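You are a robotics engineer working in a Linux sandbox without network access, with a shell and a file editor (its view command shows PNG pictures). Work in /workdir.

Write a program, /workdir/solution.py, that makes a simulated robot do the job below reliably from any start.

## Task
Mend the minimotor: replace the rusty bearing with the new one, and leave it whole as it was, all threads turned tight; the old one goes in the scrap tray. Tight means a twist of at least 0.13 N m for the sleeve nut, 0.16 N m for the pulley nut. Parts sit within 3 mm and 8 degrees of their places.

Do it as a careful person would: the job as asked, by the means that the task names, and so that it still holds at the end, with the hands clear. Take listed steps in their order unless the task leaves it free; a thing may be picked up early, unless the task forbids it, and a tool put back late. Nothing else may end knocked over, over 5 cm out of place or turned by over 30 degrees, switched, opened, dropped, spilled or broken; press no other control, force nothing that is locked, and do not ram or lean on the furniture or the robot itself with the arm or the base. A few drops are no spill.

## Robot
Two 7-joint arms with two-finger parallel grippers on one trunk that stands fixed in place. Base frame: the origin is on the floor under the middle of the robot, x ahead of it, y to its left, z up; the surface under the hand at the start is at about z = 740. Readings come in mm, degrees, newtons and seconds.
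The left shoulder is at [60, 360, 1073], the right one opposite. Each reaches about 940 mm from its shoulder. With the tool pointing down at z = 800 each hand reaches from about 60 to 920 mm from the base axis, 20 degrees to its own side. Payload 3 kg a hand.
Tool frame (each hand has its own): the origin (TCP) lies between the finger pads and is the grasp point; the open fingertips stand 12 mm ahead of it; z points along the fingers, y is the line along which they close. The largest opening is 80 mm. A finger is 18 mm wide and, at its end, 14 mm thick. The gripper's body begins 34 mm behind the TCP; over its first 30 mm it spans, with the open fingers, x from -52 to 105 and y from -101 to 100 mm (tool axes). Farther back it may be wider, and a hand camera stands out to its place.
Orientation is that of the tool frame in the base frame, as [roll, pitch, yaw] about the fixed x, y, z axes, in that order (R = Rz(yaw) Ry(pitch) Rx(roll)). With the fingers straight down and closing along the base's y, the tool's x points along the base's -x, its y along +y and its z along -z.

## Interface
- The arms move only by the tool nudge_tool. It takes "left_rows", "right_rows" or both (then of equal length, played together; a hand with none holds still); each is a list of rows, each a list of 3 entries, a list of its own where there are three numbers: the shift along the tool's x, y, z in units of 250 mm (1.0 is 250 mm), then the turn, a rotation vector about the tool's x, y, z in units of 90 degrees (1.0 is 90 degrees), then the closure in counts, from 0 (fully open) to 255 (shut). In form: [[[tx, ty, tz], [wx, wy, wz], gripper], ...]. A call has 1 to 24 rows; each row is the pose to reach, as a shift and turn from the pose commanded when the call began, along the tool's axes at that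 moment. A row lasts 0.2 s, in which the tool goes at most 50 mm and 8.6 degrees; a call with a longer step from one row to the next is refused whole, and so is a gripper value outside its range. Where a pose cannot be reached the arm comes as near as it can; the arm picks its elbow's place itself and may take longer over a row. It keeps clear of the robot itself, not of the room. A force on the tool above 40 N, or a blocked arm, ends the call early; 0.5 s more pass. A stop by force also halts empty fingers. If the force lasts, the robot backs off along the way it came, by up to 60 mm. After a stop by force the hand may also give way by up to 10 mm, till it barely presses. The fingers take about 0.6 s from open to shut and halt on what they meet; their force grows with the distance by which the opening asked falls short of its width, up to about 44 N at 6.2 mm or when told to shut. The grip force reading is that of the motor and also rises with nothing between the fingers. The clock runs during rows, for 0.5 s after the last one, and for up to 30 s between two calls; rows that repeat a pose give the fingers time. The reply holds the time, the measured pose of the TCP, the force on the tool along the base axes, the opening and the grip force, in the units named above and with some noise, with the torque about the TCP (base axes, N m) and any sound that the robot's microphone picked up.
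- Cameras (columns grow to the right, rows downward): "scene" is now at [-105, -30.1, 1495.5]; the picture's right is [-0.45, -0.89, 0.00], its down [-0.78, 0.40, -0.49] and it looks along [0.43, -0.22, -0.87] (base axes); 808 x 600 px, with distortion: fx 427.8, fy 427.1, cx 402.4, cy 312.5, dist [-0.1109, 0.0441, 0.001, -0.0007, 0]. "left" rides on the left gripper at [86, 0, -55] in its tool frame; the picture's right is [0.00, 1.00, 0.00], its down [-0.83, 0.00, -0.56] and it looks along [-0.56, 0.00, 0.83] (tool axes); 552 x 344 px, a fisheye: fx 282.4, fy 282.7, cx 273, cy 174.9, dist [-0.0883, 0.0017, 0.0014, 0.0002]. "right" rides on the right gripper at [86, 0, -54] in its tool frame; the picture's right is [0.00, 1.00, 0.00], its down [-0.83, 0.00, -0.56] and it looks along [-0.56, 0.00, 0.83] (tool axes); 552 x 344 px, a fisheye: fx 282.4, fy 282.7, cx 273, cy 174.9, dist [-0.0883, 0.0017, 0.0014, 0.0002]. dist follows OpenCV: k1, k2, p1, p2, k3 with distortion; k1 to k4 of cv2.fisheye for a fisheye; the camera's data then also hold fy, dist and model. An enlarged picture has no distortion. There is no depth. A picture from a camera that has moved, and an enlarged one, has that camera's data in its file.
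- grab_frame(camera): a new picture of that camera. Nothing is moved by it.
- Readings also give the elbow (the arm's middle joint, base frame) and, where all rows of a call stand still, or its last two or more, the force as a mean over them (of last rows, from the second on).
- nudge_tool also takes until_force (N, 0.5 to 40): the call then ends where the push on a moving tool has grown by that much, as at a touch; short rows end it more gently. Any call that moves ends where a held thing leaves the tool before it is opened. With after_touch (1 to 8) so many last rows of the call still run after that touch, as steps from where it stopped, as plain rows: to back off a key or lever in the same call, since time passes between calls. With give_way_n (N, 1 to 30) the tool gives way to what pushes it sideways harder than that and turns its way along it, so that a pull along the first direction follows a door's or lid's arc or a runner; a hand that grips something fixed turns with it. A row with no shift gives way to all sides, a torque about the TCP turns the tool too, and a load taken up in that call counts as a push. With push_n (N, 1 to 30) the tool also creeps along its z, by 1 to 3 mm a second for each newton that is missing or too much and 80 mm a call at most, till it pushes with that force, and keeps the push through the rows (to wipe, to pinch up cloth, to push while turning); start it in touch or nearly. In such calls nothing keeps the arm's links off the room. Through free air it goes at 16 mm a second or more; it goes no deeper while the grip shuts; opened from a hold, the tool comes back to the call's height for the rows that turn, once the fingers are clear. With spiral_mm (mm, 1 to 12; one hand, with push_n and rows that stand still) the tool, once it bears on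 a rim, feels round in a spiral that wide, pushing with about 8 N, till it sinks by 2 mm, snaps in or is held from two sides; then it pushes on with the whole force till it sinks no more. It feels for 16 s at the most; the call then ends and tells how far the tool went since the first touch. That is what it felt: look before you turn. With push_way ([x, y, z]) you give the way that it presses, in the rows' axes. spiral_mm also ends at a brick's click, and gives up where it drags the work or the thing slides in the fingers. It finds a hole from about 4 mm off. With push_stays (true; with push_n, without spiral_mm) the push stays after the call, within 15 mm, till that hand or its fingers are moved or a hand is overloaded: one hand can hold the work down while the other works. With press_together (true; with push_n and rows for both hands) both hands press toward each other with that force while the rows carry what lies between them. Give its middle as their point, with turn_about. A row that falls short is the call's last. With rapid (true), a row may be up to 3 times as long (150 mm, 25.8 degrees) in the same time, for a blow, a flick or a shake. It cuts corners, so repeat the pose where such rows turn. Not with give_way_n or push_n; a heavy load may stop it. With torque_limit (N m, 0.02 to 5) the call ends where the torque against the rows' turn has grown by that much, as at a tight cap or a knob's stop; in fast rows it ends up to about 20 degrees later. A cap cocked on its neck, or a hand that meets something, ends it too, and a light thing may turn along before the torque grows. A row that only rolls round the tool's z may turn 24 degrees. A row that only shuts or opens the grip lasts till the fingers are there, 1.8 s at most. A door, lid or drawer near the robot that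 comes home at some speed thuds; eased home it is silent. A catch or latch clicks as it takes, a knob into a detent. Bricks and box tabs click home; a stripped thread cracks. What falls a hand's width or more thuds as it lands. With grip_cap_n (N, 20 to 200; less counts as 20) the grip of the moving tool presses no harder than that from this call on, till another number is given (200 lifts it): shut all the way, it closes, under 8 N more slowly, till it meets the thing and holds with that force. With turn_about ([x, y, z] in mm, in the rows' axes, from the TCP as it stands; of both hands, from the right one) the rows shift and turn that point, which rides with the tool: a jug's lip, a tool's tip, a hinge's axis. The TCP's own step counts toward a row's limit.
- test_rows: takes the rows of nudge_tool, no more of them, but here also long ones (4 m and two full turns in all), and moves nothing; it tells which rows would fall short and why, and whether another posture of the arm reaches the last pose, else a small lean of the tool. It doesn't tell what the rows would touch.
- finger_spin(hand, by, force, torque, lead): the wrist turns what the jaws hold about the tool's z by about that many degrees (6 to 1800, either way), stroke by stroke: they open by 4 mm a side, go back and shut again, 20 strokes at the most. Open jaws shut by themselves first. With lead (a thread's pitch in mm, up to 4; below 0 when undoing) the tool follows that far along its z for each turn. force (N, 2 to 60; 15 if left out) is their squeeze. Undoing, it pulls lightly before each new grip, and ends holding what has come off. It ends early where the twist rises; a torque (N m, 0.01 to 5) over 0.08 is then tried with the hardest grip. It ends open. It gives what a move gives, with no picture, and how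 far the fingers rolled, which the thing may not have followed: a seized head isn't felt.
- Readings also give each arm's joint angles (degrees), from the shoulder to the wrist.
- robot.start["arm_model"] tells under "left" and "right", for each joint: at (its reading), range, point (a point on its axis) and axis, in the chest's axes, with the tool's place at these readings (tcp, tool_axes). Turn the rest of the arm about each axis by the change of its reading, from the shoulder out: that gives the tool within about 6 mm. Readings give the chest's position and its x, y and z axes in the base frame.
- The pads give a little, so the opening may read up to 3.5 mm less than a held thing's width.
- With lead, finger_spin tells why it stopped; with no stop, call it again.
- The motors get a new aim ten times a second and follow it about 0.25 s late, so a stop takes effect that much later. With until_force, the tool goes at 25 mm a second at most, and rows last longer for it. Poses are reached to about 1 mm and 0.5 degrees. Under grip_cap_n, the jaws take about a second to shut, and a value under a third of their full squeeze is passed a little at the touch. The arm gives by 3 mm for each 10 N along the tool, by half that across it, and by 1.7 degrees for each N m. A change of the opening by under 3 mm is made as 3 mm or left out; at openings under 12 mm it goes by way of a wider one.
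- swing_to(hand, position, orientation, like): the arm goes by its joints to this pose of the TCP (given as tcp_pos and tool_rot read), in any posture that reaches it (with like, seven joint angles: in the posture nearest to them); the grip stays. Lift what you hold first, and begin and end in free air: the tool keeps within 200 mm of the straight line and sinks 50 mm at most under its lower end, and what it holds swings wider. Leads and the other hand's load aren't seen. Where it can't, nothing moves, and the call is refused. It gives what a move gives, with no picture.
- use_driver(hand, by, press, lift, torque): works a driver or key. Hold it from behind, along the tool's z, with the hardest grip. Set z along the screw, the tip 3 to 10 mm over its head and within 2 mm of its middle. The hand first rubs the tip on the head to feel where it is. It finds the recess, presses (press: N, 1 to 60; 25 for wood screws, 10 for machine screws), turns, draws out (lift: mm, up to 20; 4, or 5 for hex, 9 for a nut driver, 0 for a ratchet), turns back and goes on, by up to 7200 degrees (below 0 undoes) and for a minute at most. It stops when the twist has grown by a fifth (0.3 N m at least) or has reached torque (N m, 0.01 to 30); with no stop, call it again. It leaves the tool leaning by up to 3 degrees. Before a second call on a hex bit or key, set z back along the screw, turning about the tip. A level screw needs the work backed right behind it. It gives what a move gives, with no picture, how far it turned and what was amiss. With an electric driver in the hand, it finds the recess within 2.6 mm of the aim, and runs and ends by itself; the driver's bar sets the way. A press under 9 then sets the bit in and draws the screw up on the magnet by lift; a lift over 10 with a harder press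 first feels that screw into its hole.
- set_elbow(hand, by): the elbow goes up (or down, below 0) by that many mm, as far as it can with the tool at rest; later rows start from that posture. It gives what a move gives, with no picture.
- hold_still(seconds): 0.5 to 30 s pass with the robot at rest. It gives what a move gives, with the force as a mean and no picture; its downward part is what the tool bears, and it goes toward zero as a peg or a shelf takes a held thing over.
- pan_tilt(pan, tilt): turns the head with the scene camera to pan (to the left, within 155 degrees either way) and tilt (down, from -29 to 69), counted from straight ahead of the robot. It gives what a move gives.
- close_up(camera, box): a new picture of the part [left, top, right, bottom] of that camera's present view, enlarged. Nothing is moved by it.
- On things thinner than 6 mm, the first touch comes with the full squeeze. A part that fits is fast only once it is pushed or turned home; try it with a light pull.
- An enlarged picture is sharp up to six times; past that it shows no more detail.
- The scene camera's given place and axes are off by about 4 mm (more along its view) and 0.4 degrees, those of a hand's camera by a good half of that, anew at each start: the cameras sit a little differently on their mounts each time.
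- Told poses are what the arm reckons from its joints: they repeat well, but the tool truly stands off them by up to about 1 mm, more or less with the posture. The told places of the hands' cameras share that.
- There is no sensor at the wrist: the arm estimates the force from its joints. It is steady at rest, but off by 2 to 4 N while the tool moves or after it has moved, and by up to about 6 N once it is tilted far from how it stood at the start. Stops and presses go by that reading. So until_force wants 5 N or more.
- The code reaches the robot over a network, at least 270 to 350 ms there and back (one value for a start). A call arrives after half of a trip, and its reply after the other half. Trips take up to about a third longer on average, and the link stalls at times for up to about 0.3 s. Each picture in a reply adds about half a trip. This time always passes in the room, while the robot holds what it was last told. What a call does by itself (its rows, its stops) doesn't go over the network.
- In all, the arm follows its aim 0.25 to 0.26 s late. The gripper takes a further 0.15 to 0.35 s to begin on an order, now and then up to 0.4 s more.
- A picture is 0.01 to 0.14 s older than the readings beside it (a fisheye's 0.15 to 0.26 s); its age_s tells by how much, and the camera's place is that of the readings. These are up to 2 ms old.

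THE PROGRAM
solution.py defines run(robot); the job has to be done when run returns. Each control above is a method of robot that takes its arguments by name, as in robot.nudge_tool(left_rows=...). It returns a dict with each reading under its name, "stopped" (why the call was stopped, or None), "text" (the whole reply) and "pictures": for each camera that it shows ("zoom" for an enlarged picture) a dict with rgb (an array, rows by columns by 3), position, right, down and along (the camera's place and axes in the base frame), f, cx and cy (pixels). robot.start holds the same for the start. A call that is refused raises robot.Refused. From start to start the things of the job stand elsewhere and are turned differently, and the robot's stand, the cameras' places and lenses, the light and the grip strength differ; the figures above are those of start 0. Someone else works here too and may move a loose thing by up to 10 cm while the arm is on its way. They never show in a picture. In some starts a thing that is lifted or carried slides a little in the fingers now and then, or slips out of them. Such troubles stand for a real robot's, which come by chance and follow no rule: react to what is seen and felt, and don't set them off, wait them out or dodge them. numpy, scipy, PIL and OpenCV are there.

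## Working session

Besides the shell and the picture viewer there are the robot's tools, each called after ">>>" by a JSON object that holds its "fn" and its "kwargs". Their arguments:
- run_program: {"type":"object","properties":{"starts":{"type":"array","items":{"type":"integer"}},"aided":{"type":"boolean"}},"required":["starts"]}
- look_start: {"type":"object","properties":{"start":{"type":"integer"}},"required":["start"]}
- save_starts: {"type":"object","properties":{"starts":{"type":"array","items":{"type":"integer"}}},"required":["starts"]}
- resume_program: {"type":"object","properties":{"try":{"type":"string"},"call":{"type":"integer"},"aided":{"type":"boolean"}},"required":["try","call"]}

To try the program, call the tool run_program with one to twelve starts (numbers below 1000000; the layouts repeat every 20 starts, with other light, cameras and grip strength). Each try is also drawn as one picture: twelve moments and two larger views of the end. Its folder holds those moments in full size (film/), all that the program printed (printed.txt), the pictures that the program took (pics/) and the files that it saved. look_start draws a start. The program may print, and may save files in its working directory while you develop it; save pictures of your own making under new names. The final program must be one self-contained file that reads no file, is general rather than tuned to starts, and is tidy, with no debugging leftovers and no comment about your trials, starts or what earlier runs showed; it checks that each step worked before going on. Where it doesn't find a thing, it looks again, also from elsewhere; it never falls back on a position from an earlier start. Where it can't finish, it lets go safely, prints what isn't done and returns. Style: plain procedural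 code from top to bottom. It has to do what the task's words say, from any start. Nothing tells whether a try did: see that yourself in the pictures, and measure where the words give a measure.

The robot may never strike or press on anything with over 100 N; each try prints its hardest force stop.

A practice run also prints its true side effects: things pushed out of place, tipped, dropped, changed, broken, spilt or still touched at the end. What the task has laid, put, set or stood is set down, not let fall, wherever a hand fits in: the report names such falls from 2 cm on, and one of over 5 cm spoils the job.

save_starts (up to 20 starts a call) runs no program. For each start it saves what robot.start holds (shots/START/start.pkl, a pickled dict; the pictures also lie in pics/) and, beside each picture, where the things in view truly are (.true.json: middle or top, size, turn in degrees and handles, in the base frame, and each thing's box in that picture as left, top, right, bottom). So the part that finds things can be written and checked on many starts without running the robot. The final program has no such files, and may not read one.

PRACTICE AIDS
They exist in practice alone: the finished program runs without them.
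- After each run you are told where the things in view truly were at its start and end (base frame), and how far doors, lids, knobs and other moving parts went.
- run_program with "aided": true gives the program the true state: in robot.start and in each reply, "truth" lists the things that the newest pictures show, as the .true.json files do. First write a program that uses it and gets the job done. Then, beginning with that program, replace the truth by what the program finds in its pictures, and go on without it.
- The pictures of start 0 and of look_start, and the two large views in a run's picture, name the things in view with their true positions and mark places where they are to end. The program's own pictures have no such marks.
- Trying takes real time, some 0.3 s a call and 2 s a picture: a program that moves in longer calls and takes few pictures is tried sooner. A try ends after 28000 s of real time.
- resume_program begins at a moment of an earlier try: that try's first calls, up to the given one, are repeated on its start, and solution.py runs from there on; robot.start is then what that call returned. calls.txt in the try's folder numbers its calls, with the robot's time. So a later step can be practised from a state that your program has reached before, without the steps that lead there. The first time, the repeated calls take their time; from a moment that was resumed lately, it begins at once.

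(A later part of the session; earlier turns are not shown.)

```bash
cd /workdir; sed -n 930,1390p dev/main.py
```

```text
# ---------------------------------------------------------------- taking a part

def home_of(job, part):
    return spot(job[part["hand"]]["motor"], *part["home"])


def is_home(job, part):
    """Whether a part is in its place on the motor, or somewhere on its thread."""
    at, home = part["at"], home_of(job, part)
    return apart(at, home) < 3 and at[4] < 5 and -3 < at[2] - home[2] < part["thread"] + 2.5


def grip_choices(job, part):
    """Ways to grip a part as it lies: as usual, or so that it can be stood up as far as may be, or else anyhow."""
    at, choices = part["at"], []
    first = part["yaw"] + (at if "key" in part else job["board"])[3]
    for step in YAW_STEPS:
        yaw, cost = first + step, abs(step) / 30
        ahead, aside, up = thing_axes(at)[:, 2] @ turned(yaw)
        tilt, askew = bearing_of([up, ahead]), np.degrees(np.arcsin(min(abs(aside), 1)))
        if askew < 20:
            off_key = abs(wrapped(step, part.get("key", 15))) > 20
            pose = np.r_[on_axis(at, part["hold"]), yaw, part["lean"] + tilt]
            choices.append((cost + askew / 2 + 20 * off_key, pose, part["width"]))
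        for lean in (-38, -32, -24, -12, 0, 20, 35, 44, 50, 58):
            if askew < 20:
                height, width = part["waist"]
                to_stand = wrapped(lean - tilt - 10)
                effort = 30 + askew / 2 + abs(to_stand) / 5 + max(0, abs(to_stand) - 45)
            elif askew > 78:
                height, width, effort = height_of(part) / 2, height_of(part) - 1, 300 + abs(lean) / 10 - askew
            else:
                continue
            point = on_axis(at, height)
            point[2] = max(point[2], lowest(part, at) + 17)
            choices += [(cost + effort + 3 * abs(off), np.r_[point + turned(yaw)[:, 0] * off, yaw, lean], width)
                        for off in (0, -5, 5)]
    return [(cost + 40 * sum(np.abs(pose - missed).max() < 10 for missed in part["missed"]), pose, width)
            for cost, pose, width in choices if -45 < pose[4] < 65]


def choose_grip(robot, job, part):
    """The hand's pose for gripping a part and the width that the jaws will read; None for both if there is no room."""
    if is_home(job, part):
        yaw = part["yaw"] + home_of(job, part)[3]
        return np.r_[on_axis(part["at"], part["hold"]), yaw, part["lean"]], part["width"]
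    return best_choice(robot, job, part, grip_choices(job, part))


def drag_out(robot, job, part):
    """Press the shut fingertips on a part that lies too tight for a grip, and draw it to where there is room."""
    hand, middle, choices = job[part["hand"]], middle_of(part, part["at"]), []
    low = at_height(middle, lowest(part, part["at"]))
    way = max((35 * turned(angle)[:, 0] for angle in range(0, 360, 15)),
              key=lambda way: sum(room_at(job, part, low + share * way) / share for share in (0.2, 0.4, 0.7, 1)))
    top = 2 * middle - low + way / 35 * radius_of(part) * 0.4 * (part["at"][4] % 180 < 20)
    for yaw in YAW_STEPS:
        for lean in (-45, -38, -25, 0, 25, 45, 55, 61):
            tip = tool_axes([0, 0, 0, yaw, lean]) @ [-9 * np.sign(lean), 0, 12]
            choices.append((abs(lean) / 5 + abs(yaw) / 30, raised(np.r_[top - tip, yaw, lean], 3), -PLAY))
    pose, _ = best_choice(robot, job, part, choices, lambda pose: clearance(job, part, shifted(pose, way), -PLAY) > 1)
    if pose is None:
        raise Trouble(f"there is no room for the hand at the {part['name']}")
    set_jaws(robot, hand, 0)
    travel(robot, hand, raised(pose, 15))
    slide(robot, hand, raised(pose, -10), 1.5, until_force=6)
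    start = raised(pose_of(hand), -1.5)
    play(robot, hand, rows_for(hand, line_to(start, shifted(start, way), 2.5)), until_force=25)
    move(robot, hand, raised(pose_of(hand), 35), 12)


def go_over(robot, job, part):
    """Bring the open hand over a part, looking for it as need be; returns the pose for gripping it."""
    hand, before = job[part["hand"]], None
    for _ in range(6):
        if part["at"] is None:
            part["at"] = search(robot, job, part)
        pose, width = choose_grip(robot, job, part)
        if pose is None:
            drag_out(robot, job, part)
        else:
            hand["gauge"] = width
            open_jaws(robot, hand)
            travel(robot, hand, raised(pose, 35))
            found = sight(robot, hand, part, part["at"])
            if found is not None:
                pose, part["at"] = shifted(pose, found[:3] - part["at"][:3]), found
                return pose
            if before is not None and np.linalg.norm(middle_of(part, before) - middle_of(part, part["at"])) < 2.5:
                return pose
        before, part["at"] = part["at"], None
    raise Trouble(f"the hand doesn't get at the {part['name']}")


def shut_on(robot, hand, part):
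    """Grip a part; the jaws bring it to their middle and square to them."""
    set_jaws(robot, hand, 0)
    if not grips(hand):
        raise Lost(f"the fingers missed the {part['name']}")
    hand["holds"] = part
    axes, middle, across = thing_axes(part["at"]), middle_of(part, part["at"]), hand["axes"][:, 1]
    askew = axes[:, 2] @ across
    squared = across * np.sign(askew) if abs(askew) > 0.7 else axes[:, 2] - askew * across
    note_grip(hand, centred(part, middle + across * ((hand["tcp"] - middle) @ across),
                            about(np.cross(axes[:, 2], squared), np.degrees(1)) @ axes))


def lift(robot, hand, by, step, force):
    """Lift the held part gently; if it jams, lower it again."""
    start = pose_of(hand)
    if slide(robot, hand, raised(start, by), step, until_force=force):
        slide(robot, hand, start, 2, until_force=8)
        raise Lost(f"the {hand['holds']['name']} jams on its way up")


def take(robot, job, part):
    """Grip a part, unscrewing it if it is on its thread, and lift it clear."""
    hand = job[part["hand"]]
    pose = go_over(robot, job, part)
    part["missed"].append(pose)
    part["taken at"] = pose[:3]
    move(robot, hand, raised(pose, 25), 10)
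    slide(robot, hand, pose, 3, until_force=8)
    if hand["tcp"][2] > pose[2] + 1.5:
        raise Lost(f"the fingers met something at the {part['name']}")
    if "pitch" in part and is_home(job, part):
        unscrew(robot, job, part)
    else:
        shut_on(robot, hand, part)
        lift(robot, hand, 6, 2, 30)
    on_motor = middle_of(part, part["at"])[2] > BOARD_TOP + BODY_TOP
    lift(robot, hand, max(8, on_motor * (BOARD_TOP + part["mouth"] + 2 - held_pose(hand)[2])), 5, 15)
    part["missed"].pop()
    part["at"] = None


# ---------------------------------------------------------------- threads

def roll(robot, hand, moves, pitch=0.0, step=24, **options):
    """Turn the wrist by (angle, shut) moves; above 0 undoes, and shut jaws follow the pitch."""
    rows, angle, rise, jaws = [], 0.0, 0.0, hand["opening"]
    for by, shut in moves:
        count, opening = int(np.ceil(abs(by) / step)), 0 if shut else hand["gauge"] + PLAY
        for change in [0] * (opening != jaws) + [by / max(count, 1)] * count:
            angle += change
            rise += change * pitch / 360 * shut
            rows.append((np.array([0, 0, -rise]), np.array([0, 0, -angle]), opening))
        jaws = opening
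    return play(robot, hand, rows, **options)["stopped"]


def strokes(robot, hand, part, count, way):
    """So many strokes, each with a turn back of the open hand; way 1 undoes, -1 does up."""
    stroke = [(way * part["stroke"], True), (-way * part["stroke"], False)]
    in_a_call = 24 // (part["stroke"] // 12 + 2)
    for done in range(0, count, in_a_call):
        if roll(robot, hand, stroke * min(in_a_call, count - done), part["pitch"]):
            raise Trouble(f"the hand was stopped while turning the {part['name']}")


def strokes_for(part, length):
    return int(length / part["pitch"] * 360 / part["stroke"])


def unscrew(robot, job, part):
    """Turn a nut off its thread; ends holding it, a little lifted."""
    hand, top = job[part["hand"]], home_of(job, part)[2] + part["thread"]
    count = strokes_for(part, top - part["at"][2]) + 1 if part["at"][2] < top - 1 else 0
    part["at"] = at_height(part["at"], top)
    pose = np.r_[on_axis(part["at"], part["hold"]), pose_of(hand)[3], 0]
    for _ in range(8):
        if count:
            roll(robot, hand, [(-part["stroke"], False)])
            strokes(robot, hand, part, count, 1)
            roll(robot, hand, [(part["stroke"], False)])
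        move(robot, hand, pose, 3)
        shut_on(robot, hand, part)
        if not slide(robot, hand, raised(pose, 7), 1.5, until_force=6):
            return
        open_jaws(robot, hand)
        move(robot, hand, pose, 3)
        count = 360 // part["stroke"] + 1
    raise Trouble(f"the {part['name']} doesn't come off its thread")


def screw_on(robot, job, part):
    """Run a nut that is held on its thread's start down, and turn it till the twist stops the wrist thrice."""
    hand = job[part["hand"]]
    hand["holds"] = None
    yaw, count = pose_of(hand)[3], strokes_for(part, part["thread"]) - 1
    strokes(robot, hand, part, 1, -1)
    move(robot, hand, np.r_[on_axis(part["at"], part["hold"] - 0.5), yaw, 0], 3)
    strokes(robot, hand, part, count - 1, -1)
    part["at"] = at_height(part["at"], home_of(job, part)[2])
    pose = np.r_[on_axis(part["at"], part["hold"]), yaw, 0]
    to_go, signs = part["turn"] - count * part["stroke"], 0
    for _ in range(20):
        move(robot, hand, pose, 3)
        set_jaws(robot, hand, 0)
        if to_go > 0:
            roll(robot, hand, [(-min(to_go + 5, part["stroke"]), True)], part["pitch"], 15)
            to_go -= part["stroke"]
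        elif roll(robot, hand, [(-48, True)], 0, 8, torque_limit=part["tight"] + 0.04):
            signs += 1
            roll(robot, hand, [(-12, True)], 0, 4)
        else:
            signs = max(0, signs - 1)
        roll(robot, hand, [(yaw - pose_of(hand)[3], False)])
        if signs == 3:
            return
    raise Trouble(f"the {part['name']} doesn't get tight")


# ---------------------------------------------------------------- putting a part down

def let_go(robot, hand):
    open_jaws(robot, hand)
    move(robot, hand, raised(pose_of(hand), 35), 12)


def check_place(robot, job, part, place, tolerance):
    """See that a part stands where it was put."""
    found = sight(robot, job[part["hand"]], part, place)
    part["at"] = found = search(robot, job, part) if found is None else found
    if np.linalg.norm(found[:3] - place[:3]) > tolerance or found[4] > 5:
        raise Lost(f"the {part['name']} doesn't stand where it was put")


def at_rest(job, part, pose):
    """Where a part comes to rest that is let go at a pose: upright, on its side or upside down."""
    rest = centred(part, middle_of(part, pose), thing_axes(np.r_[pose[:4], 90 * round(pose[4] / 90), pose[5]]))
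    return raised(rest, ground(job, middle_of(part, rest)) - lowest(part, rest))


def landings(job, part, places):
    """Ways to set the held part down at these places: steadily, and as upright and as low as may be."""
    hand, choices = job[part["hand"]], []
    *_, first, standing = pose_for(hand, places[0])
    for lean in [standing] * bool(-42 < standing < 62) + list(range(-42, 63, 4)):
        pose = np.array([0, 0, 0, 0, lean], float)
        held = held_pose(hand, pose)
        drop = max(0, lowest(part, held) + 2 - hand_points(hand, pose, hand["gauge"])[:, 2].min())
        rest = round(at_rest(job, part, held)[4])
        off, slack = abs(held[4] - rest), 10 if rest or part["shape"] is SLEEVE else 25
        effort = rest * 0.7 + off + 10 * max(0, off - slack) + 2 * drop
        for step in YAW_STEPS if drop < 15 and off < slack + 8 else []:
            offset = turned(first + step) @ np.r_[middle_of(part, held)[:2], lowest(part, held) - drop]
            choices += [(effort + abs(step) / 30 + rank / 3, np.r_[place[:3] - offset, first + step, lean],
                         hand["gauge"]) for rank, place in enumerate(places)]
    return choices


def set_down(robot, job, part, pose):
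    """Lower the held part till it rests and let go; tells whether it was let go."""
    hand = job[part["hand"]]
    travel(robot, hand, raised(pose, 16))
    middle = middle_of(part, held_pose(hand, pose))
    place = upright(*middle[:2], ground(job, middle), job["board"][3])
    measure_grip(robot, hand)
    pose, _ = best_choice(robot, job, part, landings(job, part, [place]), lambda other: abs(other[3] - pose[3]) < 8)
    if pose is None:
        return False
    move(robot, hand, raised(pose, 12), 8)
    slide(robot, hand, raised(pose, -0.5), 1.2, until_force=6)
    if hand["tcp"][2] > pose[2] + 2.5:
        return False
    rest = at_rest(job, part, held_pose(hand))
    let_go(robot, hand)
    if rest[4] < 5:
        check_place(robot, job, part, rest, 12)
    return True


def free_places(job, part):
    """Places on the hand's half of the board, the roomiest first."""
    board, side, reach = job["board"], job[part["hand"]]["side"], int(BOARD_SIZE[0] / 2 - radius_of(part)) - 20
    places = [spot(board, x - BOARD_TO_MOTOR, y * side) for x in range(-reach, reach, 25) for y in range(110, 290, 25)]
    places = [place for place in places if ground(job, place[:3]) == BOARD_TOP and room_at(job, part, place) > 8]
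    return sorted(places, key=lambda place: -room_at(job, part, place))[:30]


def room_at(job, part, place):
    return gap_to(obstacles(job, part), raised(place, 5)[None, :3]) - radius_of(part)


def park(robot, job, part):
    """Set the held part down where a good grip can take it again; tells whether it came by the usual grip."""
    hand = job[part["hand"]]
    usual, own = held_as_usual(hand), spot(job["board"], *part.get("park", (0, 0)))
    places = [own] if usual and room_at(job, part, own) > 8 else []

    def can_be_taken(pose):
        there = dict(part, at=at_rest(job, part, held_pose(hand, pose)), missed=[])
        choices = grip_choices(job, there)
        cheapest = min(cost for cost, _, _ in choices)
        return best_choice(robot, job, there, [c for c in choices if c[0] < cheapest + 12])[0] is not None

    for attempt in range(4):
        if attempt or not places:
            places = free_places(job, part)[5 * max(0, attempt - 1):]
        pose = best_choice(robot, job, part, landings(job, part, places), can_be_taken)[0] if places else None
        if pose is not None and set_down(robot, job, part, pose):
            return usual and part["at"] is not None
    raise Trouble(f"there is no free place for the {part['name']}")


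def scrap(robot, job, part):
    """Set the rusty bearing down in the tray; tells whether it stands there."""
    hand = job[part["hand"]]
    for _ in range(5):
        tray = job["tray"]
        choices = [choice for choice in landings(job, part, [spot(tray, 0, 0, TRAY_FLOOR)]) if choice[0] < 50]
        pose, _ = best_choice(robot, job, part, choices, lambda pose: pose[4] > 15)
        if pose is None:
            return False
        travel(robot, hand, raised(pose, 60))
        seen = find_tray(look_wide(robot, hand), tray, 220)
        job["tray"] = survey(robot)[1] if seen is None else seen
        if seen is not None and apart(seen, tray) < 8:
            return set_down(robot, job, part, pose) and part["at"] is not None
    raise Trouble("the tray isn't to be made out")


# ---------------------------------------------------------------- putting a part back

def seat(robot, hand, place, mouth):
    """Lower the held part onto its stud or the shaft, feeling round where it catches; tells if it is down."""
    move(robot, hand, pose_for(hand, at_height(place, mouth + 4)), 10)
    slide(robot, hand, pose_for(hand, raised(place, -4)), 2, until_force=6)
    for _ in range(2):
        if held_pose(hand)[2] > place[2] + 2.2:
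            play(robot, hand, still(hand, 3), push_n=8, spiral_mm=3, push_way=(-hand["axes"][2]).tolist())
    return held_pose(hand)[2] <= place[2] + 2.2


def press_home(robot, hand):
    """Push the bearing along the shaft, harder each time, till it snaps in."""
    for force in (26, 31, 36):
        start = pose_of(hand)
        reply = play(robot, hand, rows_for(hand, line_to(start, raised(start, -23), 1)), until_force=force)
        if "snap" in reply["text"] or "click" in reply["text"]:
            return
    raise Trouble("the new bearing doesn't snap home")


def fit(robot, job, part):
    """Put the held part in its place on the motor and make it fast; tells whether its grip allowed that."""
    hand, on_stud, shield_on = job[part["hand"]], part["home"][1] != 0, part["home"][2] > 110
    if not held_as_usual(hand):
        return False
    above = BOARD_TOP + (STUD_TOP if on_stud else SHAFT_TOP) + 16
    travel(robot, hand, pose_for(hand, at_height(home_of(job, part), above)))
    measure_grip(robot, hand)
    if shield_on:
        sight_motor(robot, hand, True)
    place, mouth = raised(home_of(job, part), part["thread"]), hand["motor"][2] + part["mouth"]
    if on_stud:
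        place = sight_stud(robot, hand, place)
    for _ in range(4):
        if not held_as_usual(hand):
            return False
        travel(robot, hand, pose_for(hand, at_height(place, mouth + 16)))
        measure_grip(robot, hand)
        if seat(robot, hand, place, mouth):
            break
        lift(robot, hand, max(1, mouth + 5 - held_pose(hand)[2]), 5, 15)
    else:
        return False
    part["at"] = upright(*held_pose(hand)[:2], *place[2:4])
    if "pitch" in part:
        screw_on(robot, job, part)
    if "blue" in part:
        press_home(robot, hand)
    let_go(robot, hand)
    check_place(robot, job, part, part["at"], 2.5)
    return True


# ---------------------------------------------------------------- the job

def handle(robot, job, part, deliver):
    """Take a part and deliver it; park it for a better grip if need be, and begin again if it gets away."""
    hand = job[part["hand"]]
    part["missed"] = []
    for _ in range(12):
        try:
            take(robot, job, part)
            if deliver(robot, job, part):
                return
            if hand["holds"]:
                park(robot, job, part)
        except Lost as trouble:
            print(f"{trouble}; trying again")
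            part["at"] = None
            let_go(robot, hand)
    raise Trouble(f"the {part['name']} got away again and again")


def get_ready(robot, job):
    job["board"], job["tray"] = survey(robot)
    stand_by(robot, job, job["left"])
    calibrate(robot, job["right"], job["board"])
    stand_by(robot, job, job["right"])
    calibrate(robot, job["left"], at_height(job["right"]["motor"], BOARD_TOP))
    job["board"] = at_height(job["left"]["motor"], BOARD_TOP)
    for part in job["parts"].values():
        part["at"] = None if "blue" in part else home_of(job, part)


def look_inside(robot, job, name):
    """Change hands and measure the open motor from above."""
    hand = job[name]
    stand_by(robot, job, job["left" if name == "right" else "right"])
    for yaw in (60, 20, -30):
        travel(robot, hand, np.r_[hand["motor"][:2], TRAVEL - 20, yaw * hand["side"], LEAN])
        if sight_motor(robot, hand, False):
            return
    raise Trouble("the bearing and the studs aren't to be made out")


def plan(robot, job):
    """The job as (what, how) steps."""
    parts = job["parts"]
    outer = [part for part in parts.values() if "park" in part]
    steps = [("find the motor", lambda: get_ready(robot, job))]
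    steps += [(f"take off the {p['name']}", lambda p=p: handle(robot, job, p, park)) for p in outer]
    steps += [("look at the rusty bearing", lambda: look_inside(robot, job, "right")),
              ("scrap the rusty bearing", lambda: handle(robot, job, parts["rusty bearing"], scrap)),
              ("press on the new bearing", lambda: handle(robot, job, parts["new bearing"], fit)),
              ("look at the new bearing", lambda: look_inside(robot, job, "left"))]
    steps += [(f"put back the {p['name']}", lambda p=p: handle(robot, job, p, fit)) for p in reversed(outer)]
    return steps


def withdraw(robot, job):
    """Lower whatever is still held till it rests, let go, and take the hands away."""
    for hand in (job["left"], job["right"]):
        try:
            if hand["holds"]:
                down, hand["holds"] = BOARD_TOP - BOARD_THICKNESS - lowest(hand["holds"], held_pose(hand)), None
                slide(robot, hand, raised(pose_of(hand), down), 3, until_force=6)
            if hand["opening"] == 0:
                open_jaws(robot, hand)
            if "board" in job:
                stand_by(robot, job, hand)
        except (Trouble, robot.Refused) as trouble:
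            print(f"The {hand['name']} hand stays where it is: {trouble}")


def run(robot):
    job = dict(parts=make_parts(), left=make_hand(robot, "left", 1), right=make_hand(robot, "right", -1))
    steps = plan(robot, job)
    for done, (what, step) in enumerate(steps):
        try:
            step()
        except (Trouble, robot.Refused) as trouble:
            print(f"Stopped: {trouble}. Not done: {', '.join(what for what, _ in steps[done:])}.")
            break
    else:
        print("The minimotor has its new bearing and is whole again.")
    withdraw(robot, job)
```

```bash
cd /workdir; cat dev/build.py dev/hooks.py dev/x_drop.py dev/sv.py dev/sv1.py
```

```text
# usage: build.py [RUN STEP] [stop=N] | final
import sys,base64,pickle
a=[x for x in sys.argv[1:] if '=' not in x]; kw=dict(x.split('=') for x in sys.argv[1:] if '=' in x)
src=open('/workdir/dev/main.py').read()
if a==['final']:
    open('/workdir/solution.py','w').write(src); sys.exit()
res=None
if a:
    raw=open(f'/workdir/runs/{a[0]}/state{int(a[1]):02d}.pkl','rb').read(); res=base64.b64encode(raw).decode()
    print('resume at call',pickle.loads(raw)[2])
extra=open(kw['extra']).read() if 'extra' in kw else ''
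open('/workdir/solution.py','w').write(src+f"\n_RESUME={res!r}\n_STOP={kw.get('stop')}\n_LIMIT={kw.get('limit',2000)}\n_SEED={kw.get('seed',0)}\n_LAB=dict({kw.get('lab','').replace(':','=')})\n"+open('/workdir/dev/hooks.py').read()+extra)


# ================================================================ DEV HOOKS
import sys as _sys, pickle as _pickle, base64 as _b64, time as _time, traceback as _tb, re as _re, os as _os
np.set_printoptions(precision=2, suppress=True, linewidth=220)
_D = dict(n=0, clock=0.0, pic=0, depth=0, truth=None)
_logf = open("log.txt", "w")


def _log(*a):
    print(f"{_D['n']:4d} {_D['clock']:6.1f} " + "  " * _D["depth"] + " ".join(str(x) for x in a), file=_logf, flush=True)


class _Robot:
    def __init__(self, robot):
        self._r = robot
        self.start, self.Refused = robot.start, robot.Refused

    def __getattr__(self, name):
        f = getattr(self._r, name)

        def call(**k):
            _D["n"] += 1
            if _D["n"] > 2000 or _D["clock"] > _LIMIT:
                _print0("DEV LIMIT")
                raise SystemExit
            try:
                r = f(**k)
            except self._r.Refused as e:
                _log("REFUSED", name, e)
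                raise
            _D["clock"] = r.get("clock", _D["clock"]) or _D["clock"]
            if r.get("truth"):
                _D["truth"] = r["truth"]
            if name == "nudge_tool":
                h = "left" if "left_rows" in k else "right"
                opts = {a: (np.round(b, 2).tolist() if a == "push_way" else b) for a, b in k.items() if "rows" not in a}
                heard = _re.findall(r"heard[^\n]*", r["text"])
                _log(f". {h[0]} {len(k[h + '_rows'])}r", opts or "", r[h + "_tcp_pos"], r[h + "_tool_rot"], "F", r[h + "_ft_force"],
                     "M", r[h + "_moment"], "w", r[h + "_width"], "g", r[h + "_grip_force"], "j7", r[h + "_joint angles"][6], "J", np.round(r[h + "_joint angles"]).astype(int).tolist(), "E", np.round(r[h + "_elbow"]).astype(int).tolist(),
                     ("STOP " + str(r["stopped"])[:200]) if r["stopped"] else "", heard or "")
                if "spiral_mm" in k or "short" in r["text"]:
                    _log("   text:", " | ".join(l for l in r["text"].split("\n") if "short" in l or not _re.match(r"(left|right|chest|clock|head)[_ :]", l))[:500])
            elif name == "test_rows":
                _log(". test", r["text"][:160].replace("\n", " "))
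            return r
        return call


def _short(x):
    if isinstance(x, dict):
        return x.get("name", "")
    if isinstance(x, np.ndarray):
        return str(x) if x.size < 13 else ""
    if isinstance(x, (list, tuple)):
        return "(" + ",".join(_short(y) for y in x) + ")" if len(x) < 4 else ""
    if isinstance(x, float):
        return f"{x:.2f}"
    if isinstance(x, (int, str, bool)) or x is None:
        return str(x)
    return ""


def _trace(name):
    if name not in globals():
        return
    f = globals()[name]

    def g(*a, **k):
        _log(">", name, *[s for s in map(_short, a) if s])
        _D["depth"] += 1
        try:
            r = f(*a, **k)
        except Exception as e:
            _D["depth"] -= 1
            _log("!", name, type(e).__name__, e)
            raise
        _D["depth"] -= 1
        if r is not None:
            _log("<", name, _short(r))
        return r
    globals()[name] = g


for _n in ("survey calibrate sight measure_grip search sight_motor sight_stud go_over take seat set_down check_place handle unscrew "
           "screw_on park scrap press_home fit choose_grip look_inside withdraw find_tray drag_out").split():
    _trace(_n)

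_match0 = match


def match(picture, edges, guesses, *a, **k):
    t = _time.process_time()
    pose, met = _match0(picture, edges, guesses, *a, **k)
    if _sys._getframe(1).f_code.co_name == "sightings" or _sys._getframe(2).f_code.co_name in ("fit_freely", "sightings"):
        return pose, met
    guess = guesses[len(guesses) // 2]
    _D["pic"] += 1
    who = _sys._getframe(1).f_code.co_name
    part = _sys._getframe(1).f_locals.get("part", {}).get("name")
    im = np.ascontiguousarray(picture["rgb"][..., ::-1]).copy()
    for u, v in project(picture, placed(edges, pose)[:, 0]):
        if abs(u) < 5000 and abs(v) < 5000:
            cv2.circle(im, (int(u * 16), int(v * 16)), 16, (0, 255, 0), -1, cv2.LINE_AA, 4)
    cv2.putText(im, f"{who} {met:.2f}", (5, im.shape[0] - 8), 0, 0.7, (0, 255, 255), 2)
    cv2.imwrite(f"m{_D['pic']:03d}.jpg", im)
    _pickle.dump(dict(picture=_keep(picture), edges=edges, guess=guess, pose=pose, met=met, who=who, part=part), open(f"m{_D['pic']:03d}.pkl", "wb"))
    _log(f"match m{_D['pic']:03d} {who} met {met:.2f} pose", pose, "off", pose - guess, f"cpu {_time.process_time() - t:.1f}")
    if _D["truth"]:
        near = [x for x in _D["truth"] if "centre" in x and np.linalg.norm(np.array(x["centre"][:2]) - pose[:2]) < 10]
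        _log("   truth", [(x["name"], x["centre"], x.get("yaw")) for x in near if "board" not in x["name"]])
    return pose, met


def _keep(picture):
    keep = {a: b for a, b in picture.items() if a not in ("layers", "rgb")}
    keep["png"] = cv2.imencode(".jpg", picture["rgb"][..., ::-1], [cv2.IMWRITE_JPEG_QUALITY, 97])[1]
    return keep


def _true_ones(name):
    key = name.replace("left ", "").replace("right ", "")
    return [(x["name"], x["centre"], x.get("yaw"), x.get("size")) for x in _D["truth"] or [] if "centre" in x and x["name"].endswith(key)]


_view0, _sightings0 = view_from_above, sightings


def view_from_above(robot, job, part, point, slant, radius):
    p = _view0(robot, job, part, point, slant, radius)
    if p is not None:
        _D["pic"] += 1
        _D["views"] = (_D.get("views", [])[:1] if slant else []) + [(_D["pic"], p)]
        cv2.imwrite(f"m{_D['pic']:03d}.jpg", p["rgb"][..., ::-1])
        _pickle.dump(dict(picture=_keep(p), who="view", part=part["name"], point=point, slant=slant, truth=_D["truth"], board=job["board"], tray=job["tray"],
                          ats={n: q["at"] for n, q in job["parts"].items()}), open(f"m{_D['pic']:03d}.pkl", "wb"))
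        _log(f"view m{_D['pic']:03d} slant {slant} rel", point[:3] - job["board"][:3], _true_ones(part["name"]))
    return p


def sightings(robot, job, part, point):
    t = _time.process_time()
    for pose, met in _sightings0(robot, job, part, point):
        for n, p in _D["views"]:
            im = np.ascontiguousarray(p["rgb"][..., ::-1]).copy()
            for u, v in project(p, placed(outline(p, part, pose), pose)[:, 0]):
                if abs(u) < 5000 and abs(v) < 5000:
                    cv2.circle(im, (int(u * 16), int(v * 16)), 12, (0, 255, 0), -1, cv2.LINE_AA, 4)
            cv2.putText(im, f"{part['name']} {met:.2f}", (5, im.shape[0] - 8), 0, 0.7, (0, 255, 255), 2)
            cv2.imwrite(f"s{_D['views'][-1][0]:03d}_{n:03d}.jpg", im)
        _log(f"SIGHTING s{_D['views'][-1][0]:03d} {part['name']} credit {met:.2f} pose", pose, "middle", middle_of(part, pose), f"cpu {_time.process_time() - t:.1f}")
        yield pose, met


def _truth_line(robot, names=None):
    r = robot.grab_frame(camera="scene")
    return [(x["name"], x.get("centre"), x.get("yaw")) for x in r.get("truth") or [] if _re.search("nut|collar|pulley|shield|bearing$", x["name"])]


_find0 = find_oblong


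def find_oblong(*a):
    r = _find0(*a)
    _log("oblong", _short(r))
    return r


_plan0 = plan


def plan(robot, job):
    first = 0
    if _RESUME:
        first, state, _D["n"] = _pickle.loads(_b64.b64decode(_RESUME))
        for name in ("left", "right"):
            state[name]["mount"]["rgb"] = np.zeros(state[name]["mount"]["rgb"], np.uint8)
            job[name].update(state[name])
        for name, at in state["at"].items():
            job["parts"][name].update(at)
        job.update(state["rest"])

    def wrap(i, what, step):
        def g():
            if _STOP is not None and i >= _STOP:
                raise SystemExit
            state = {n: dict(job[n], mount=dict(job[n]["mount"], rgb=job[n]["mount"]["rgb"].shape)) for n in ("left", "right")}
            fresh = make_parts()
            state["at"] = {n: {k: v for k, v in p.items() if k == "at" or k not in fresh[n]} for n, p in job["parts"].items()}
            state["rest"] = {k: v for k, v in job.items() if k not in ("left", "right", "parts")}
            _pickle.dump((i, state, _D["n"]), open(f"state{i:02d}.pkl", "wb"))
            _log("=====", i, what)
            step()
            if i == 0:
                _log("lens", job["left"]["lens"], job["right"]["lens"], "motor", job["left"]["motor"], job["right"]["motor"])
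        return what, g
    return [wrap(i, w, s) for i, (w, s) in enumerate(_plan0(robot, job))][first:]


_run0, _print0 = run, print


def print(*a, **k):
    if "file" not in k:
        _log("PRINT", *a)
        a = [str(x)[:110] for x in a]
    _print0(*a, **k)


_hand0 = make_hand


def run(robot):
    r = _Robot(robot)
    if _RESUME:
        state = _pickle.loads(_b64.b64decode(_RESUME))[1]
        globals()["make_hand"] = lambda robot, name, side: {}
    try:
        _run0(r)
    except SystemExit:
        _log("dev stop")
    except Exception:
        _log(_tb.format_exc())
        _print0(_tb.format_exc()[-800:])
    _log("END")
    _print0("calls", _D["n"], "clock", _D["clock"])

# ---- drop lab: the jaws open at a random row of a carry, once a part; the program has to recover
import random as _rnd
_A = dict(left=None, budget=0)
_play1, _take1, _handle1, _run1 = play, take, handle, run
_CHANCE = dict(_LAB)


def play(robot, hand, rows, **o):
    if _A["left"] is not None and hand["holds"] and not o:
        if _A["left"] < len(rows):
            i = _A["left"]
            rows = rows[:i] + [(s, t, hand["gauge"] + PLAY) for s, t, _ in rows[i:]]
            _A["left"] = None
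            _A["budget"] -= 1
            _log("FORCED DROP", hand["holds"]["name"], "at", hand["aim"][0] + hand["aim"][1] @ rows[i][0] - _A["job"]["board"][:3])
        else:
            _A["left"] -= len(rows)
    return _play1(robot, hand, rows, **o)


def take(robot, job, part):
    _A["left"], _A["job"] = None, job
    _take1(robot, job, part)
    if _A["budget"] > 0:
        if _rnd.random() < _CHANCE.get("pocket", 0):
            hand = job[part["hand"]]
            a = _rnd.uniform(0, 200) * hand["side"]
            place = spot(job["board"], *(turned(a)[:2, 0] * (56 + radius_of(part) + _rnd.uniform(1, 12))), 0)
            pose = pose_for(hand, place)
            travel(robot, hand, raised(pose, 200))
            slide(robot, hand, raised(pose, 150), 10, until_force=10)
            _A["left"] = 0
            move(robot, hand, pose_of(hand))
        _A["left"] = _rnd.randrange(1, 26)


def handle(robot, job, part, deliver):
    key = part["name"].split()[-1] if "sleeve" not in part["name"] else "sleeve"
    _A["budget"] = int(_D["clock"] < _LIMIT - 200 and _rnd.random() < _CHANCE.get(key, 0))
    n, t = _D["n"], _D["clock"]
    try:
        _handle1(robot, job, part, deliver)
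        _log("OUTCOME ok", part["name"], f"{_D['clock'] - t:.0f}s")
    except Trouble as e:
        _log("OUTCOME FAIL", part["name"], "from call", n, e)
        _print0("FAIL", part["name"], str(e)[:70])
        _A["left"] = None
        if key == "shield" or _A.get("building"):
            raise
        hand = job[part["hand"]]
        if hand["holds"]:
            raise
        move(robot, hand, at_height(pose_of(hand), TRAVEL))
    _A["left"] = None
    _A["building"] = _A.get("building") or "blue" in part


def run(robot):
    _rnd.seed(int(abs(robot.start["left_tcp_pos"][0]) * 1000 + robot.start["pictures"]["scene"]["f"] * 1000) + _SEED)
    _run1(robot)


def print(*a, **k):
    if "file" in k:
        return _print0(*a, **k)
    _log("PRINT", *a)
    if "again" not in a[0][-8:]:
        _print0(a[0][:90])
# offline replay of recorded search views: sv.py 'RUNGLOB' [verbose]
import sys,time; sys.path.insert(0,'/workdir/dev')
from ds import *
def groups(pattern):
    for run in sorted(glob.glob(f'/workdir/runs/{pattern}')):
        cur=None
        for l in open(run+'/log.txt'):
            m=re.search(r'view (m\d+) slant (\d+)',l)
            if not m: continue
            if m[2]=='0':
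                if cur: yield cur
                cur=[f'{run}/{m[1]}.pkl']
            elif cur: cur.append(f'{run}/{m[1]}.pkl')
        if cur: yield cur
def job_of(d):
    parts=M.make_parts()
    for n,a in d['ats'].items(): parts[n]['at']=a
    return dict(parts=parts,board=d['board'],tray=d['tray'])
def truths(ds):
    key=ds[0]['part'].replace('left ','').replace('right ','')
    return [np.array(x['centre']) for d in ds for x in (d['truth'] or []) if 'centre' in x and x['name'].endswith(key)]
def replay(files):
    ds=[load(f) for f in files]; job=job_of(ds[0]); part=job['parts'][ds[0]['part']]; asked=[]
    def view(robot,job,part,point,slant,radius):
        if not slant: return ds[0]['picture']
        near=[d for d in ds[1:] if np.linalg.norm((d['point'][:3]-point[:3])[:2])<15]
        asked.append((point,bool(near)))
        return min(near,key=lambda d:np.linalg.norm(d['point'][:3]-point[:3]))['picture'] if near else None
    M.view_from_above=view
    return ds,job,part,list(M.sightings(None,job,part,ds[0]['point'])),asked
if __name__=='__main__':
    for files in groups(sys.argv[1]):
        if len(sys.argv)>2 and not re.search(sys.argv[2],load(files[0])['part']): continue
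        t=time.time(); ds,job,part,out,asked=replay(files); T=truths(ds)
        err=lambda p:min([np.linalg.norm(c-p) for c in T],default=99)
        inview=min([np.linalg.norm(c[:2]-ds[0]['point'][:2]) for c in T],default=999)
        print(files[0][14:-4],part['name'],f'in {inview:.0f} z{ds[0]["point"][2]-757:.0f}',' | '.join(f'{"T" if err(M.middle_of(part,p))<3 else "f"} {m:.2f} e{err(M.middle_of(part,p)):.1f} t{p[4]:.0f}' for p,m in out),
              'unseen',[f'{err(p):.0f}' for p,ok in asked if not ok],f'{time.time()-t:.1f}s',flush=True)
# sv1.py name... : overlay + all fits of those groups -> view/a.png
from sv import *
ims=[]; c0=M.credit
for name in sys.argv[1:]:
    run,m=name.split('/'); files=[g for g in groups(run) if g[0].endswith(m+'.pkl')][0]; rec=[]
    def credit(job,part,pictures,pose,agreed):
        c=c0(job,part,pictures,pose,agreed); rec.append((c,agreed,pose,pictures)); return c
    M.credit=credit
    ds,job,part,out,asked=replay(files); T=truths(ds)
    err=lambda p:min([np.linalg.norm(c-M.middle_of(part,p)) for c in T],default=99)
    near=sorted([r for r in rec if err(r[2])<12],key=lambda r:-r[0]-r[1]/100); seen=set(); txt=[]
    for c,a,p,_ in near:
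        k=(round(p[4]/3),round(c,1))
        if k not in seen: seen.add(k); txt.append(f'c{c:.2f} a{a:.2f} t{p[4]:.0f} e{err(p):.1f} low{M.lowest(part,p)-757:.1f}')
    print(name,part['name'],(M.middle_of(part,near[0][2])-job['board'][:3]).round(),' | '.join(txt[:5]))
    for pic in near[0][3]:
        im=overlay(pic,M.outline(pic,part,near[0][2]),near[0][2]); u,v=M.project(pic,M.middle_of(part,near[0][2])); h=pic['f']*(M.size_of(part)+12)/np.linalg.norm(near[0][2][:3]-pic['position'])
        ims.append(cv2.warpAffine(im,np.array([[150/h,0,150-u*150/h],[0,150/h,150-v*150/h]]),(300,300),flags=cv2.INTER_CUBIC))
cv2.imwrite('/workdir/view/a.png',np.vstack([np.hstack(ims[0::2]),np.hstack(ims[1::2])]))
```

```bash
cd /workdir; grep -n "press_home" runs/031_start20/log.txt | head; n=$(grep -n "> press_home" runs/031_start20/log.txt | head -1 | cut -d: -f1); sed -n "$((n-22)),$((n+8))p" runs/031_start20/log.txt | cut -c1-290
```

```text
1134: 710 1246.3     > press_home right
1138: 713 1257.0     ! press_home Trouble the new bearing doesn't snap home
 698 1223.0     < go_over [ 416.1  -122.83  774.    -59.89   42.  ]
 699 1224.9     . r 2r  [416.2, -122.9, 798.2] [-179.9, -42.1, 120.1] F [1.0, -2.1, 2.0] M [0.06, 0.26, -0.31] w 49.9 g 0.1 j7 37.5 J [-22, 27, 42, 143, 45, 34, 38] E [265, -381, 1327]  
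 700 1227.7     . r 10r {'until_force': 8} [415.9, -122.7, 774.1] [-179.9, -42.1, 120.1] F [-0.1, -0.2, 3.5] M [0.05, 0.09, -0.25] w 49.9 g 0.1 j7 36.2 J [-20, 32, 40, 141, 44, 31, 36] E [285, -385, 1309]  
 701 1229.7     . r 1r  [416.0, -122.9, 774.0] [179.6, -41.9, 120.4] F [0.1, -0.6, 3.5] M [-0.09, 0.07, -0.35] w 38.6 g 42.6 j7 35.8 J [-20, 32, 40, 142, 44, 31, 36] E [284, -385, 1309]  
 702 1231.5     . r 5r {'until_force': 30} [415.7, -122.4, 780.3] [179.6, -41.9, 120.4] F [1.3, -1.2, 2.1] M [0.04, 0.17, -0.36] w 38.6 g 42.9 j7 36.1 J [-20, 30, 41, 142, 44, 32, 36] E [279, -384, 1314]  
 703 1233.0     . r 3r {'until_force': 15} [415.7, -122.1, 788.0] [-179.8, -42.1, 120.0] F [2.0, -0.8, 1.9] M [0.03, 0.34, -0.27] w 38.6 g 42.7 j7 37.6 J [-22, 29, 42, 142, 44, 33, 38] E [274, -385, 1318]  
 703 1233.0   > fit new bearing
 704 1235.9     . r 10r  [415.7, -121.9, 961.2] [-179.8, -42.1, 120.0] F [-0.1, 0.5, 0.0] M [-0.02, 0.15, -0.33] w 38.6 g 43.0 j7 44.5 J [-28, -6, 47, 144, 53, 64, 44] E [107, -317, 1393]  
 705 1238.3     . r 8r  [455.7, -3.5, 969.2] [179.9, -41.8, 119.8] F [-0.3, -0.8, 2.0] M [-0.03, 0.11, -0.08] w 38.6 g 42.9 j7 61.6 J [-22, 12, 54, 130, 44, 50, 62] E [189, -339, 1372]  
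 705 1238.3     > measure_grip right
 706 1238.3       match m137 measure_grip met 0.60 pose [ 456.54   -3.8   952.15 -150.67    0.32   60.76] off [  0.81  -0.29  -0.05  -0.     0.2  -95.5 ] cpu 0.1
 706 1238.3          truth [('new bearing', [456.0, -4.0, 958.0], 178.0)]
 706 1238.3     < measure_grip True
 707 1240.5     . r 4r  [454.6, -3.5, 919.7] [180.0, -41.9, 119.8] F [1.4, -1.9, 1.4] M [0.13, 0.27, -0.17] w 38.6 g 42.5 j7 59.7 J [-18, 20, 52, 131, 41, 43, 60] E [227, -347, 1353]  
 707 1240.5     > measure_grip right
 708 1240.5       match m138 measure_grip met 0.61 pose [ 455.43   -3.61  903.33 -150.6     0.64   76.91] off [ 0.02  0.17  0.68  0.    0.28 36.51] cpu 0.1
 708 1240.5          truth [('new bearing', [455.0, -4.0, 909.0], 178.0)]
 708 1240.5     < measure_grip True
 708 1240.5     > seat right [455.12  -3.58 865.    -0.12   0.     0.  ] 887.00
 709 1242.5       . r 3r  [454.6, -3.7, 907.1] [179.8, -42.4, 120.0] F [1.6, -0.2, 2.0] M [0.13, 0.36, -0.21] w 38.6 g 42.7 j7 58.6 J [-18, 22, 51, 131, 41, 41, 59] E [237, -349, 1347]  
 710 1246.3       . r 16r {'until_force': 6} [454.2, -3.5, 881.9] [179.8, -42.4, 120.0] F [0.2, -2.0, 3.5] M [0.06, 0.15, -0.23] w 38.6 g 43.3 j7 57.4 J [-16, 26, 49, 131, 40, 38, 57] E [255, -350, 1335] STOP stopped in row 15 (right hand): the force on the tool changed by as much as was a
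 710 1246.3     < seat 
 710 1246.3     > press_home right
 711 1249.2       . r 24r {'until_force': 26} [454.0, -3.4, 881.8] [-179.7, -42.5, 119.7] F [-1.2, -1.4, 4.6] M [-0.03, 0.09, -0.23] w 38.6 g 42.4 j7 57.7 J [-16, 26, 49, 131, 40, 38, 58] E [256, -350, 1334] STOP stopped in row 10 (right hand): the force on the tool changed by as much as w
 712 1252.7       . r 24r {'until_force': 31} [454.2, -3.8, 880.4] [-180.0, -42.4, 120.1] F [0.3, -0.7, 3.7] M [-0.04, 0.29, -0.27] w 38.6 g 43.5 j7 57.3 J [-15, 26, 49, 131, 40, 38, 57] E [257, -349, 1334] STOP stopped in row 13 (right hand): the force on the tool changed by as much as wa
 713 1257.0       . r 24r {'until_force': 36} [454.4, -3.7, 874.9] [180.0, -42.4, 120.4] F [-0.6, -1.5, 4.6] M [-0.04, 0.15, -0.34] w 38.9 g 43.4 j7 57.0 J [-15, 27, 48, 130, 39, 38, 57] E [261, -349, 1331] STOP stopped in row 17 (right hand): the force on the tool changed by as much as wa
 713 1257.0     ! press_home Trouble the new bearing doesn't snap home
 713 1257.0   ! fit Trouble the new bearing doesn't snap home
 713 1257.0 ! handle Trouble the new bearing doesn't snap home
 713 1257.0 OUTCOME FAIL new bearing from call 652 the new bearing doesn't snap home
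 713 1257.0 PRINT Stopped: the new bearing doesn't snap home. Not done: press on the new bearing, look at the new bearing, put back the end shield, put back the right sleeve nut, put back the left sleeve nut, put back the collar, put back the pulley, put back the pulley nut.
```

```bash
cd /workdir; for d in runs/02[5-9]_start* runs/03*_start*; do [ -f $d/log.txt ] && grep -A4 "> press_home" $d/log.txt | grep "until_force" | awk -v d=$d '{print d, $0}' | sed -E 's/ M \[[^]]*\]//; s/j7.*E \[[^]]*\]//' | cut -c1-230; done | head -70
```

```text
runs/025_start11  248  565.5       . r 24r {'until_force': 26} [455.4, 96.7, 880.8] [179.9, -42.7, 120.2] F [-1.2, -0.7, 1.5] w 39.0 g 35.0  STOP stopped in row 14 (right hand): the force on the tool changed by as much as was aske
runs/025_start12  346  660.5       . r 24r {'until_force': 26} [453.8, 46.8, 881.3] [-179.8, -42.7, 120.5] F [-0.1, -1.9, 0.6] w 38.9 g 43.9  STOP stopped in row 14 (right hand): the force on the tool changed by as much as was ask
runs/025_start2  247  594.6       . r 24r {'until_force': 26} [504.4, -3.1, 881.4] [-179.8, -42.6, 119.9] F [1.4, -1.7, -0.4] w 39.1 g 44.5  STOP stopped in row 12 (right hand): the force on the tool changed by as much as was aske
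runs/025_start3  252  583.9       . r 24r {'until_force': 26} [455.5, 95.3, 879.7] [-179.9, -44.3, 119.5] F [-0.1, 0.6, -1.4] w 38.9 g 43.0  STOP stopped in row 15 (right hand): the force on the tool changed by as much as was aske
runs/025_start4  279  612.0       . r 24r {'until_force': 26} [453.6, 196.1, 879.5] [179.2, -43.1, 119.5] F [-0.5, 0.2, 1.4] w 39.0 g 41.1  STOP stopped in row 18 (right hand): the force on the tool changed by as much as was asked
runs/025_start5  247  575.8       . r 24r {'until_force': 26} [554.3, 97.2, 881.4] [179.4, -42.4, 119.8] F [-3.9, 0.1, -2.9] w 38.9 g 39.8  STOP stopped in row 16 (right hand): the force on the tool changed by as much as was asked
runs/025_start6  251  575.4       . r 24r {'until_force': 26} [553.5, 146.0, 882.0] [179.6, -42.1, 121.1] F [-0.7, -1.0, 0.1] w 38.9 g 43.0  STOP stopped in row 16 (right hand): the force on the tool changed by as much as was aske
runs/025_start7  254  601.2       . r 24r {'until_force': 26} [454.6, 146.3, 881.2] [-180.0, -43.8, 120.5] F [1.1, 0.3, 0.2] w 39.1 g 37.5  STOP stopped in row 14 (right hand): the force on the tool changed by as much as was asked
runs/025_start8  251  568.5       . r 24r {'until_force': 26} [455.5, -5.0, 880.1] [179.6, -42.1, 120.9] F [0.6, 2.1, 1.5] w 39.2 g 35.0  STOP stopped in row 15 (right hand): the force on the tool changed by as much as was asked; 
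runs/025_start9  248  583.3       . r 24r {'until_force': 26} [503.4, 194.8, 880.5] [179.8, -42.5, 120.7] F [1.3, 3.6, 0.2] w 39.0 g 42.5  STOP stopped in row 16 (right hand): the force on the tool changed by as much as was asked;
runs/028_start17  269  605.7       . r 24r {'until_force': 26} [455.6, 95.5, 881.4] [180.0, -42.6, 119.7] F [0.9, -3.3, -0.5] w 38.8 g 45.8  STOP stopped in row 12 (right hand): the force on the tool changed by as much as was aske
runs/028_start18  286  617.3       . r 24r {'until_force': 26} [504.9, -3.7, 880.3] [179.8, -42.5, 120.3] F [-1.3, 1.2, -1.5] w 38.9 g 35.2  STOP stopped in row 15 (right hand): the force on the tool changed by as much as was aske
runs/028_start20  252  584.9       . r 24r {'until_force': 26} [455.2, -4.7, 876.7] [179.7, -43.1, 119.4] F [-1.1, -0.4, 5.1] w 39.1 g 43.1  STOP stopped in row 18 (right hand): the force on the tool changed by as much as was aske
runs/028_start21  248  568.5       . r 24r {'until_force': 26} [504.6, 45.6, 884.2] [179.9, -41.7, 121.3] F [0.4, -1.7, -0.4] w 38.6 g 38.7  STOP stopped in row 13 (right hand): the force on the tool changed by as much as was aske
runs/028_start22  256  568.4       . r 24r {'until_force': 26} [504.6, -5.6, 881.6] [179.7, -42.5, 120.2] F [-0.1, 2.5, 0.8] w 38.7 g 43.5  STOP stopped in row 12 (right hand): the force on the tool changed by as much as was asked
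runs/028_start23  247  570.9       . r 24r {'until_force': 26} [454.3, 93.8, 879.6] [179.6, -44.2, 120.3] F [1.7, -2.8, 2.0] w 38.9 g 42.3  STOP stopped in row 15 (right hand): the force on the tool changed by as much as was asked
runs/028_start24  257  592.0       . r 24r {'until_force': 26} [454.2, 197.4, 881.8] [179.8, -42.3, 120.0] F [0.1, -0.9, 2.7] w 38.9 g 36.6  STOP stopped in row 16 (right hand): the force on the tool changed by as much as was aske
runs/029_start21  318  646.2       . r 24r {'until_force': 26} [505.7, 43.7, 880.8] [-179.6, -44.5, 119.3] F [1.0, -1.0, 1.3] w 38.6 g 39.2  STOP stopped in row 13 (right hand): the force on the tool changed by as much as was aske
runs/029_start4  314  635.3       . r 24r {'until_force': 26} [453.9, 195.6, 880.2] [179.5, -43.0, 120.1] F [0.7, -0.2, 0.3] w 39.0 g 40.9  STOP stopped in row 16 (right hand): the force on the tool changed by as much as was asked
runs/030_start0  552  994.1       . r 24r {'until_force': 26} [453.7, -3.4, 879.9] [-179.8, -42.9, 119.6] F [1.6, 0.3, 0.2] w 38.8 g 43.8  STOP stopped in row 14 (right hand): the force on the tool changed by as much as was asked;
runs/030_start10  632 1112.8       . r 24r {'until_force': 26} [454.3, 195.0, 882.7] [-179.9, -43.2, 120.9] F [0.0, -0.3, 2.2] w 38.8 g 46.9  STOP stopped in row 16 (right hand): the force on the tool changed by as much as was ask
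runs/030_start10  633 1117.0       . r 24r {'until_force': 31} [454.4, 195.0, 882.5] [-179.7, -43.3, 120.3] F [0.5, -1.4, 2.0] w 38.8 g 46.8  STOP stopped in row 16 (right hand): the force on the tool changed by as much as was ask
runs/030_start10  634 1121.5       . r 24r {'until_force': 36} [454.7, 195.0, 882.3] [-179.9, -43.4, 120.4] F [0.7, -0.5, 2.8] w 38.8 g 47.0  STOP stopped in row 19 (right hand): the force on the tool changed by as much as was ask
runs/030_start5  548  986.7       . r 24r {'until_force': 26} [554.2, 97.2, 881.8] [179.7, -42.9, 119.5] F [-2.9, 2.1, -4.8] w 38.9 g 39.8  STOP stopped in row 14 (right hand): the force on the tool changed by as much as was asked
runs/030_start7  446  879.6       . r 24r {'until_force': 26} [454.2, 147.0, 881.8] [179.8, -42.0, 120.7] F [-0.9, -0.1, -0.5] w 38.8 g 38.0  STOP stopped in row 15 (right hand): the force on the tool changed by as much as was ask
runs/030_start8  706 1220.9       . r 24r {'until_force': 26} [454.4, -3.5, 882.5] [179.6, -42.5, 120.9] F [-0.5, 3.1, 1.3] w 38.7 g 34.8  STOP stopped in row 10 (right hand): the force on the tool changed by as much as was asked;
runs/030_start9  476  906.9       . r 24r {'until_force': 26} [503.8, 194.2, 884.2] [179.8, -43.1, 120.5] F [-2.2, -0.1, 0.9] w 38.6 g 42.2  STOP stopped in row 13 (right hand): the force on the tool changed by as much as was aske
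runs/031_start11  904 1504.5       . r 24r {'until_force': 26} [455.3, 96.3, 882.1] [180.0, -42.7, 119.8] F [-1.4, -1.7, 0.7] w 38.8 g 34.5  STOP stopped in row 13 (right hand): the force on the tool changed by as much as was aske
runs/031_start12  886 1562.7       . r 24r {'until_force': 26} [453.5, 46.5, 882.1] [179.5, -42.7, 120.4] F [-0.4, -1.6, 0.3] w 38.9 g 43.7  STOP stopped in row 12 (right hand): the force on the tool changed by as much as was aske
runs/031_start17  556 1020.2       . r 24r {'until_force': 26} [455.3, 94.4, 881.7] [179.9, -43.0, 120.4] F [0.4, -1.2, 1.1] w 38.6 g 46.0  STOP stopped in row 13 (right hand): the force on the tool changed by as much as was asked
runs/031_start18  542 1014.9       . r 24r {'until_force': 26} [505.7, -5.8, 877.9] [179.7, -42.9, 121.2] F [-2.1, 0.1, -1.0] w 39.2 g 34.6  STOP stopped in row 17 (right hand): the force on the tool changed by as much as was aske
runs/031_start20  711 1249.2       . r 24r {'until_force': 26} [454.0, -3.4, 881.8] [-179.7, -42.5, 119.7] F [-1.2, -1.4, 4.6] w 38.6 g 42.4  STOP stopped in row 10 (right hand): the force on the tool changed by as much as was ask
runs/031_start20  712 1252.7       . r 24r {'until_force': 31} [454.2, -3.8, 880.4] [-180.0, -42.4, 120.1] F [0.3, -0.7, 3.7] w 38.6 g 43.5  STOP stopped in row 13 (right hand): the force on the tool changed by as much as was aske
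runs/031_start20  713 1257.0       . r 24r {'until_force': 36} [454.4, -3.7, 874.9] [180.0, -42.4, 120.4] F [-0.6, -1.5, 4.6] w 38.9 g 43.4  STOP stopped in row 17 (right hand): the force on the tool changed by as much as was aske
```

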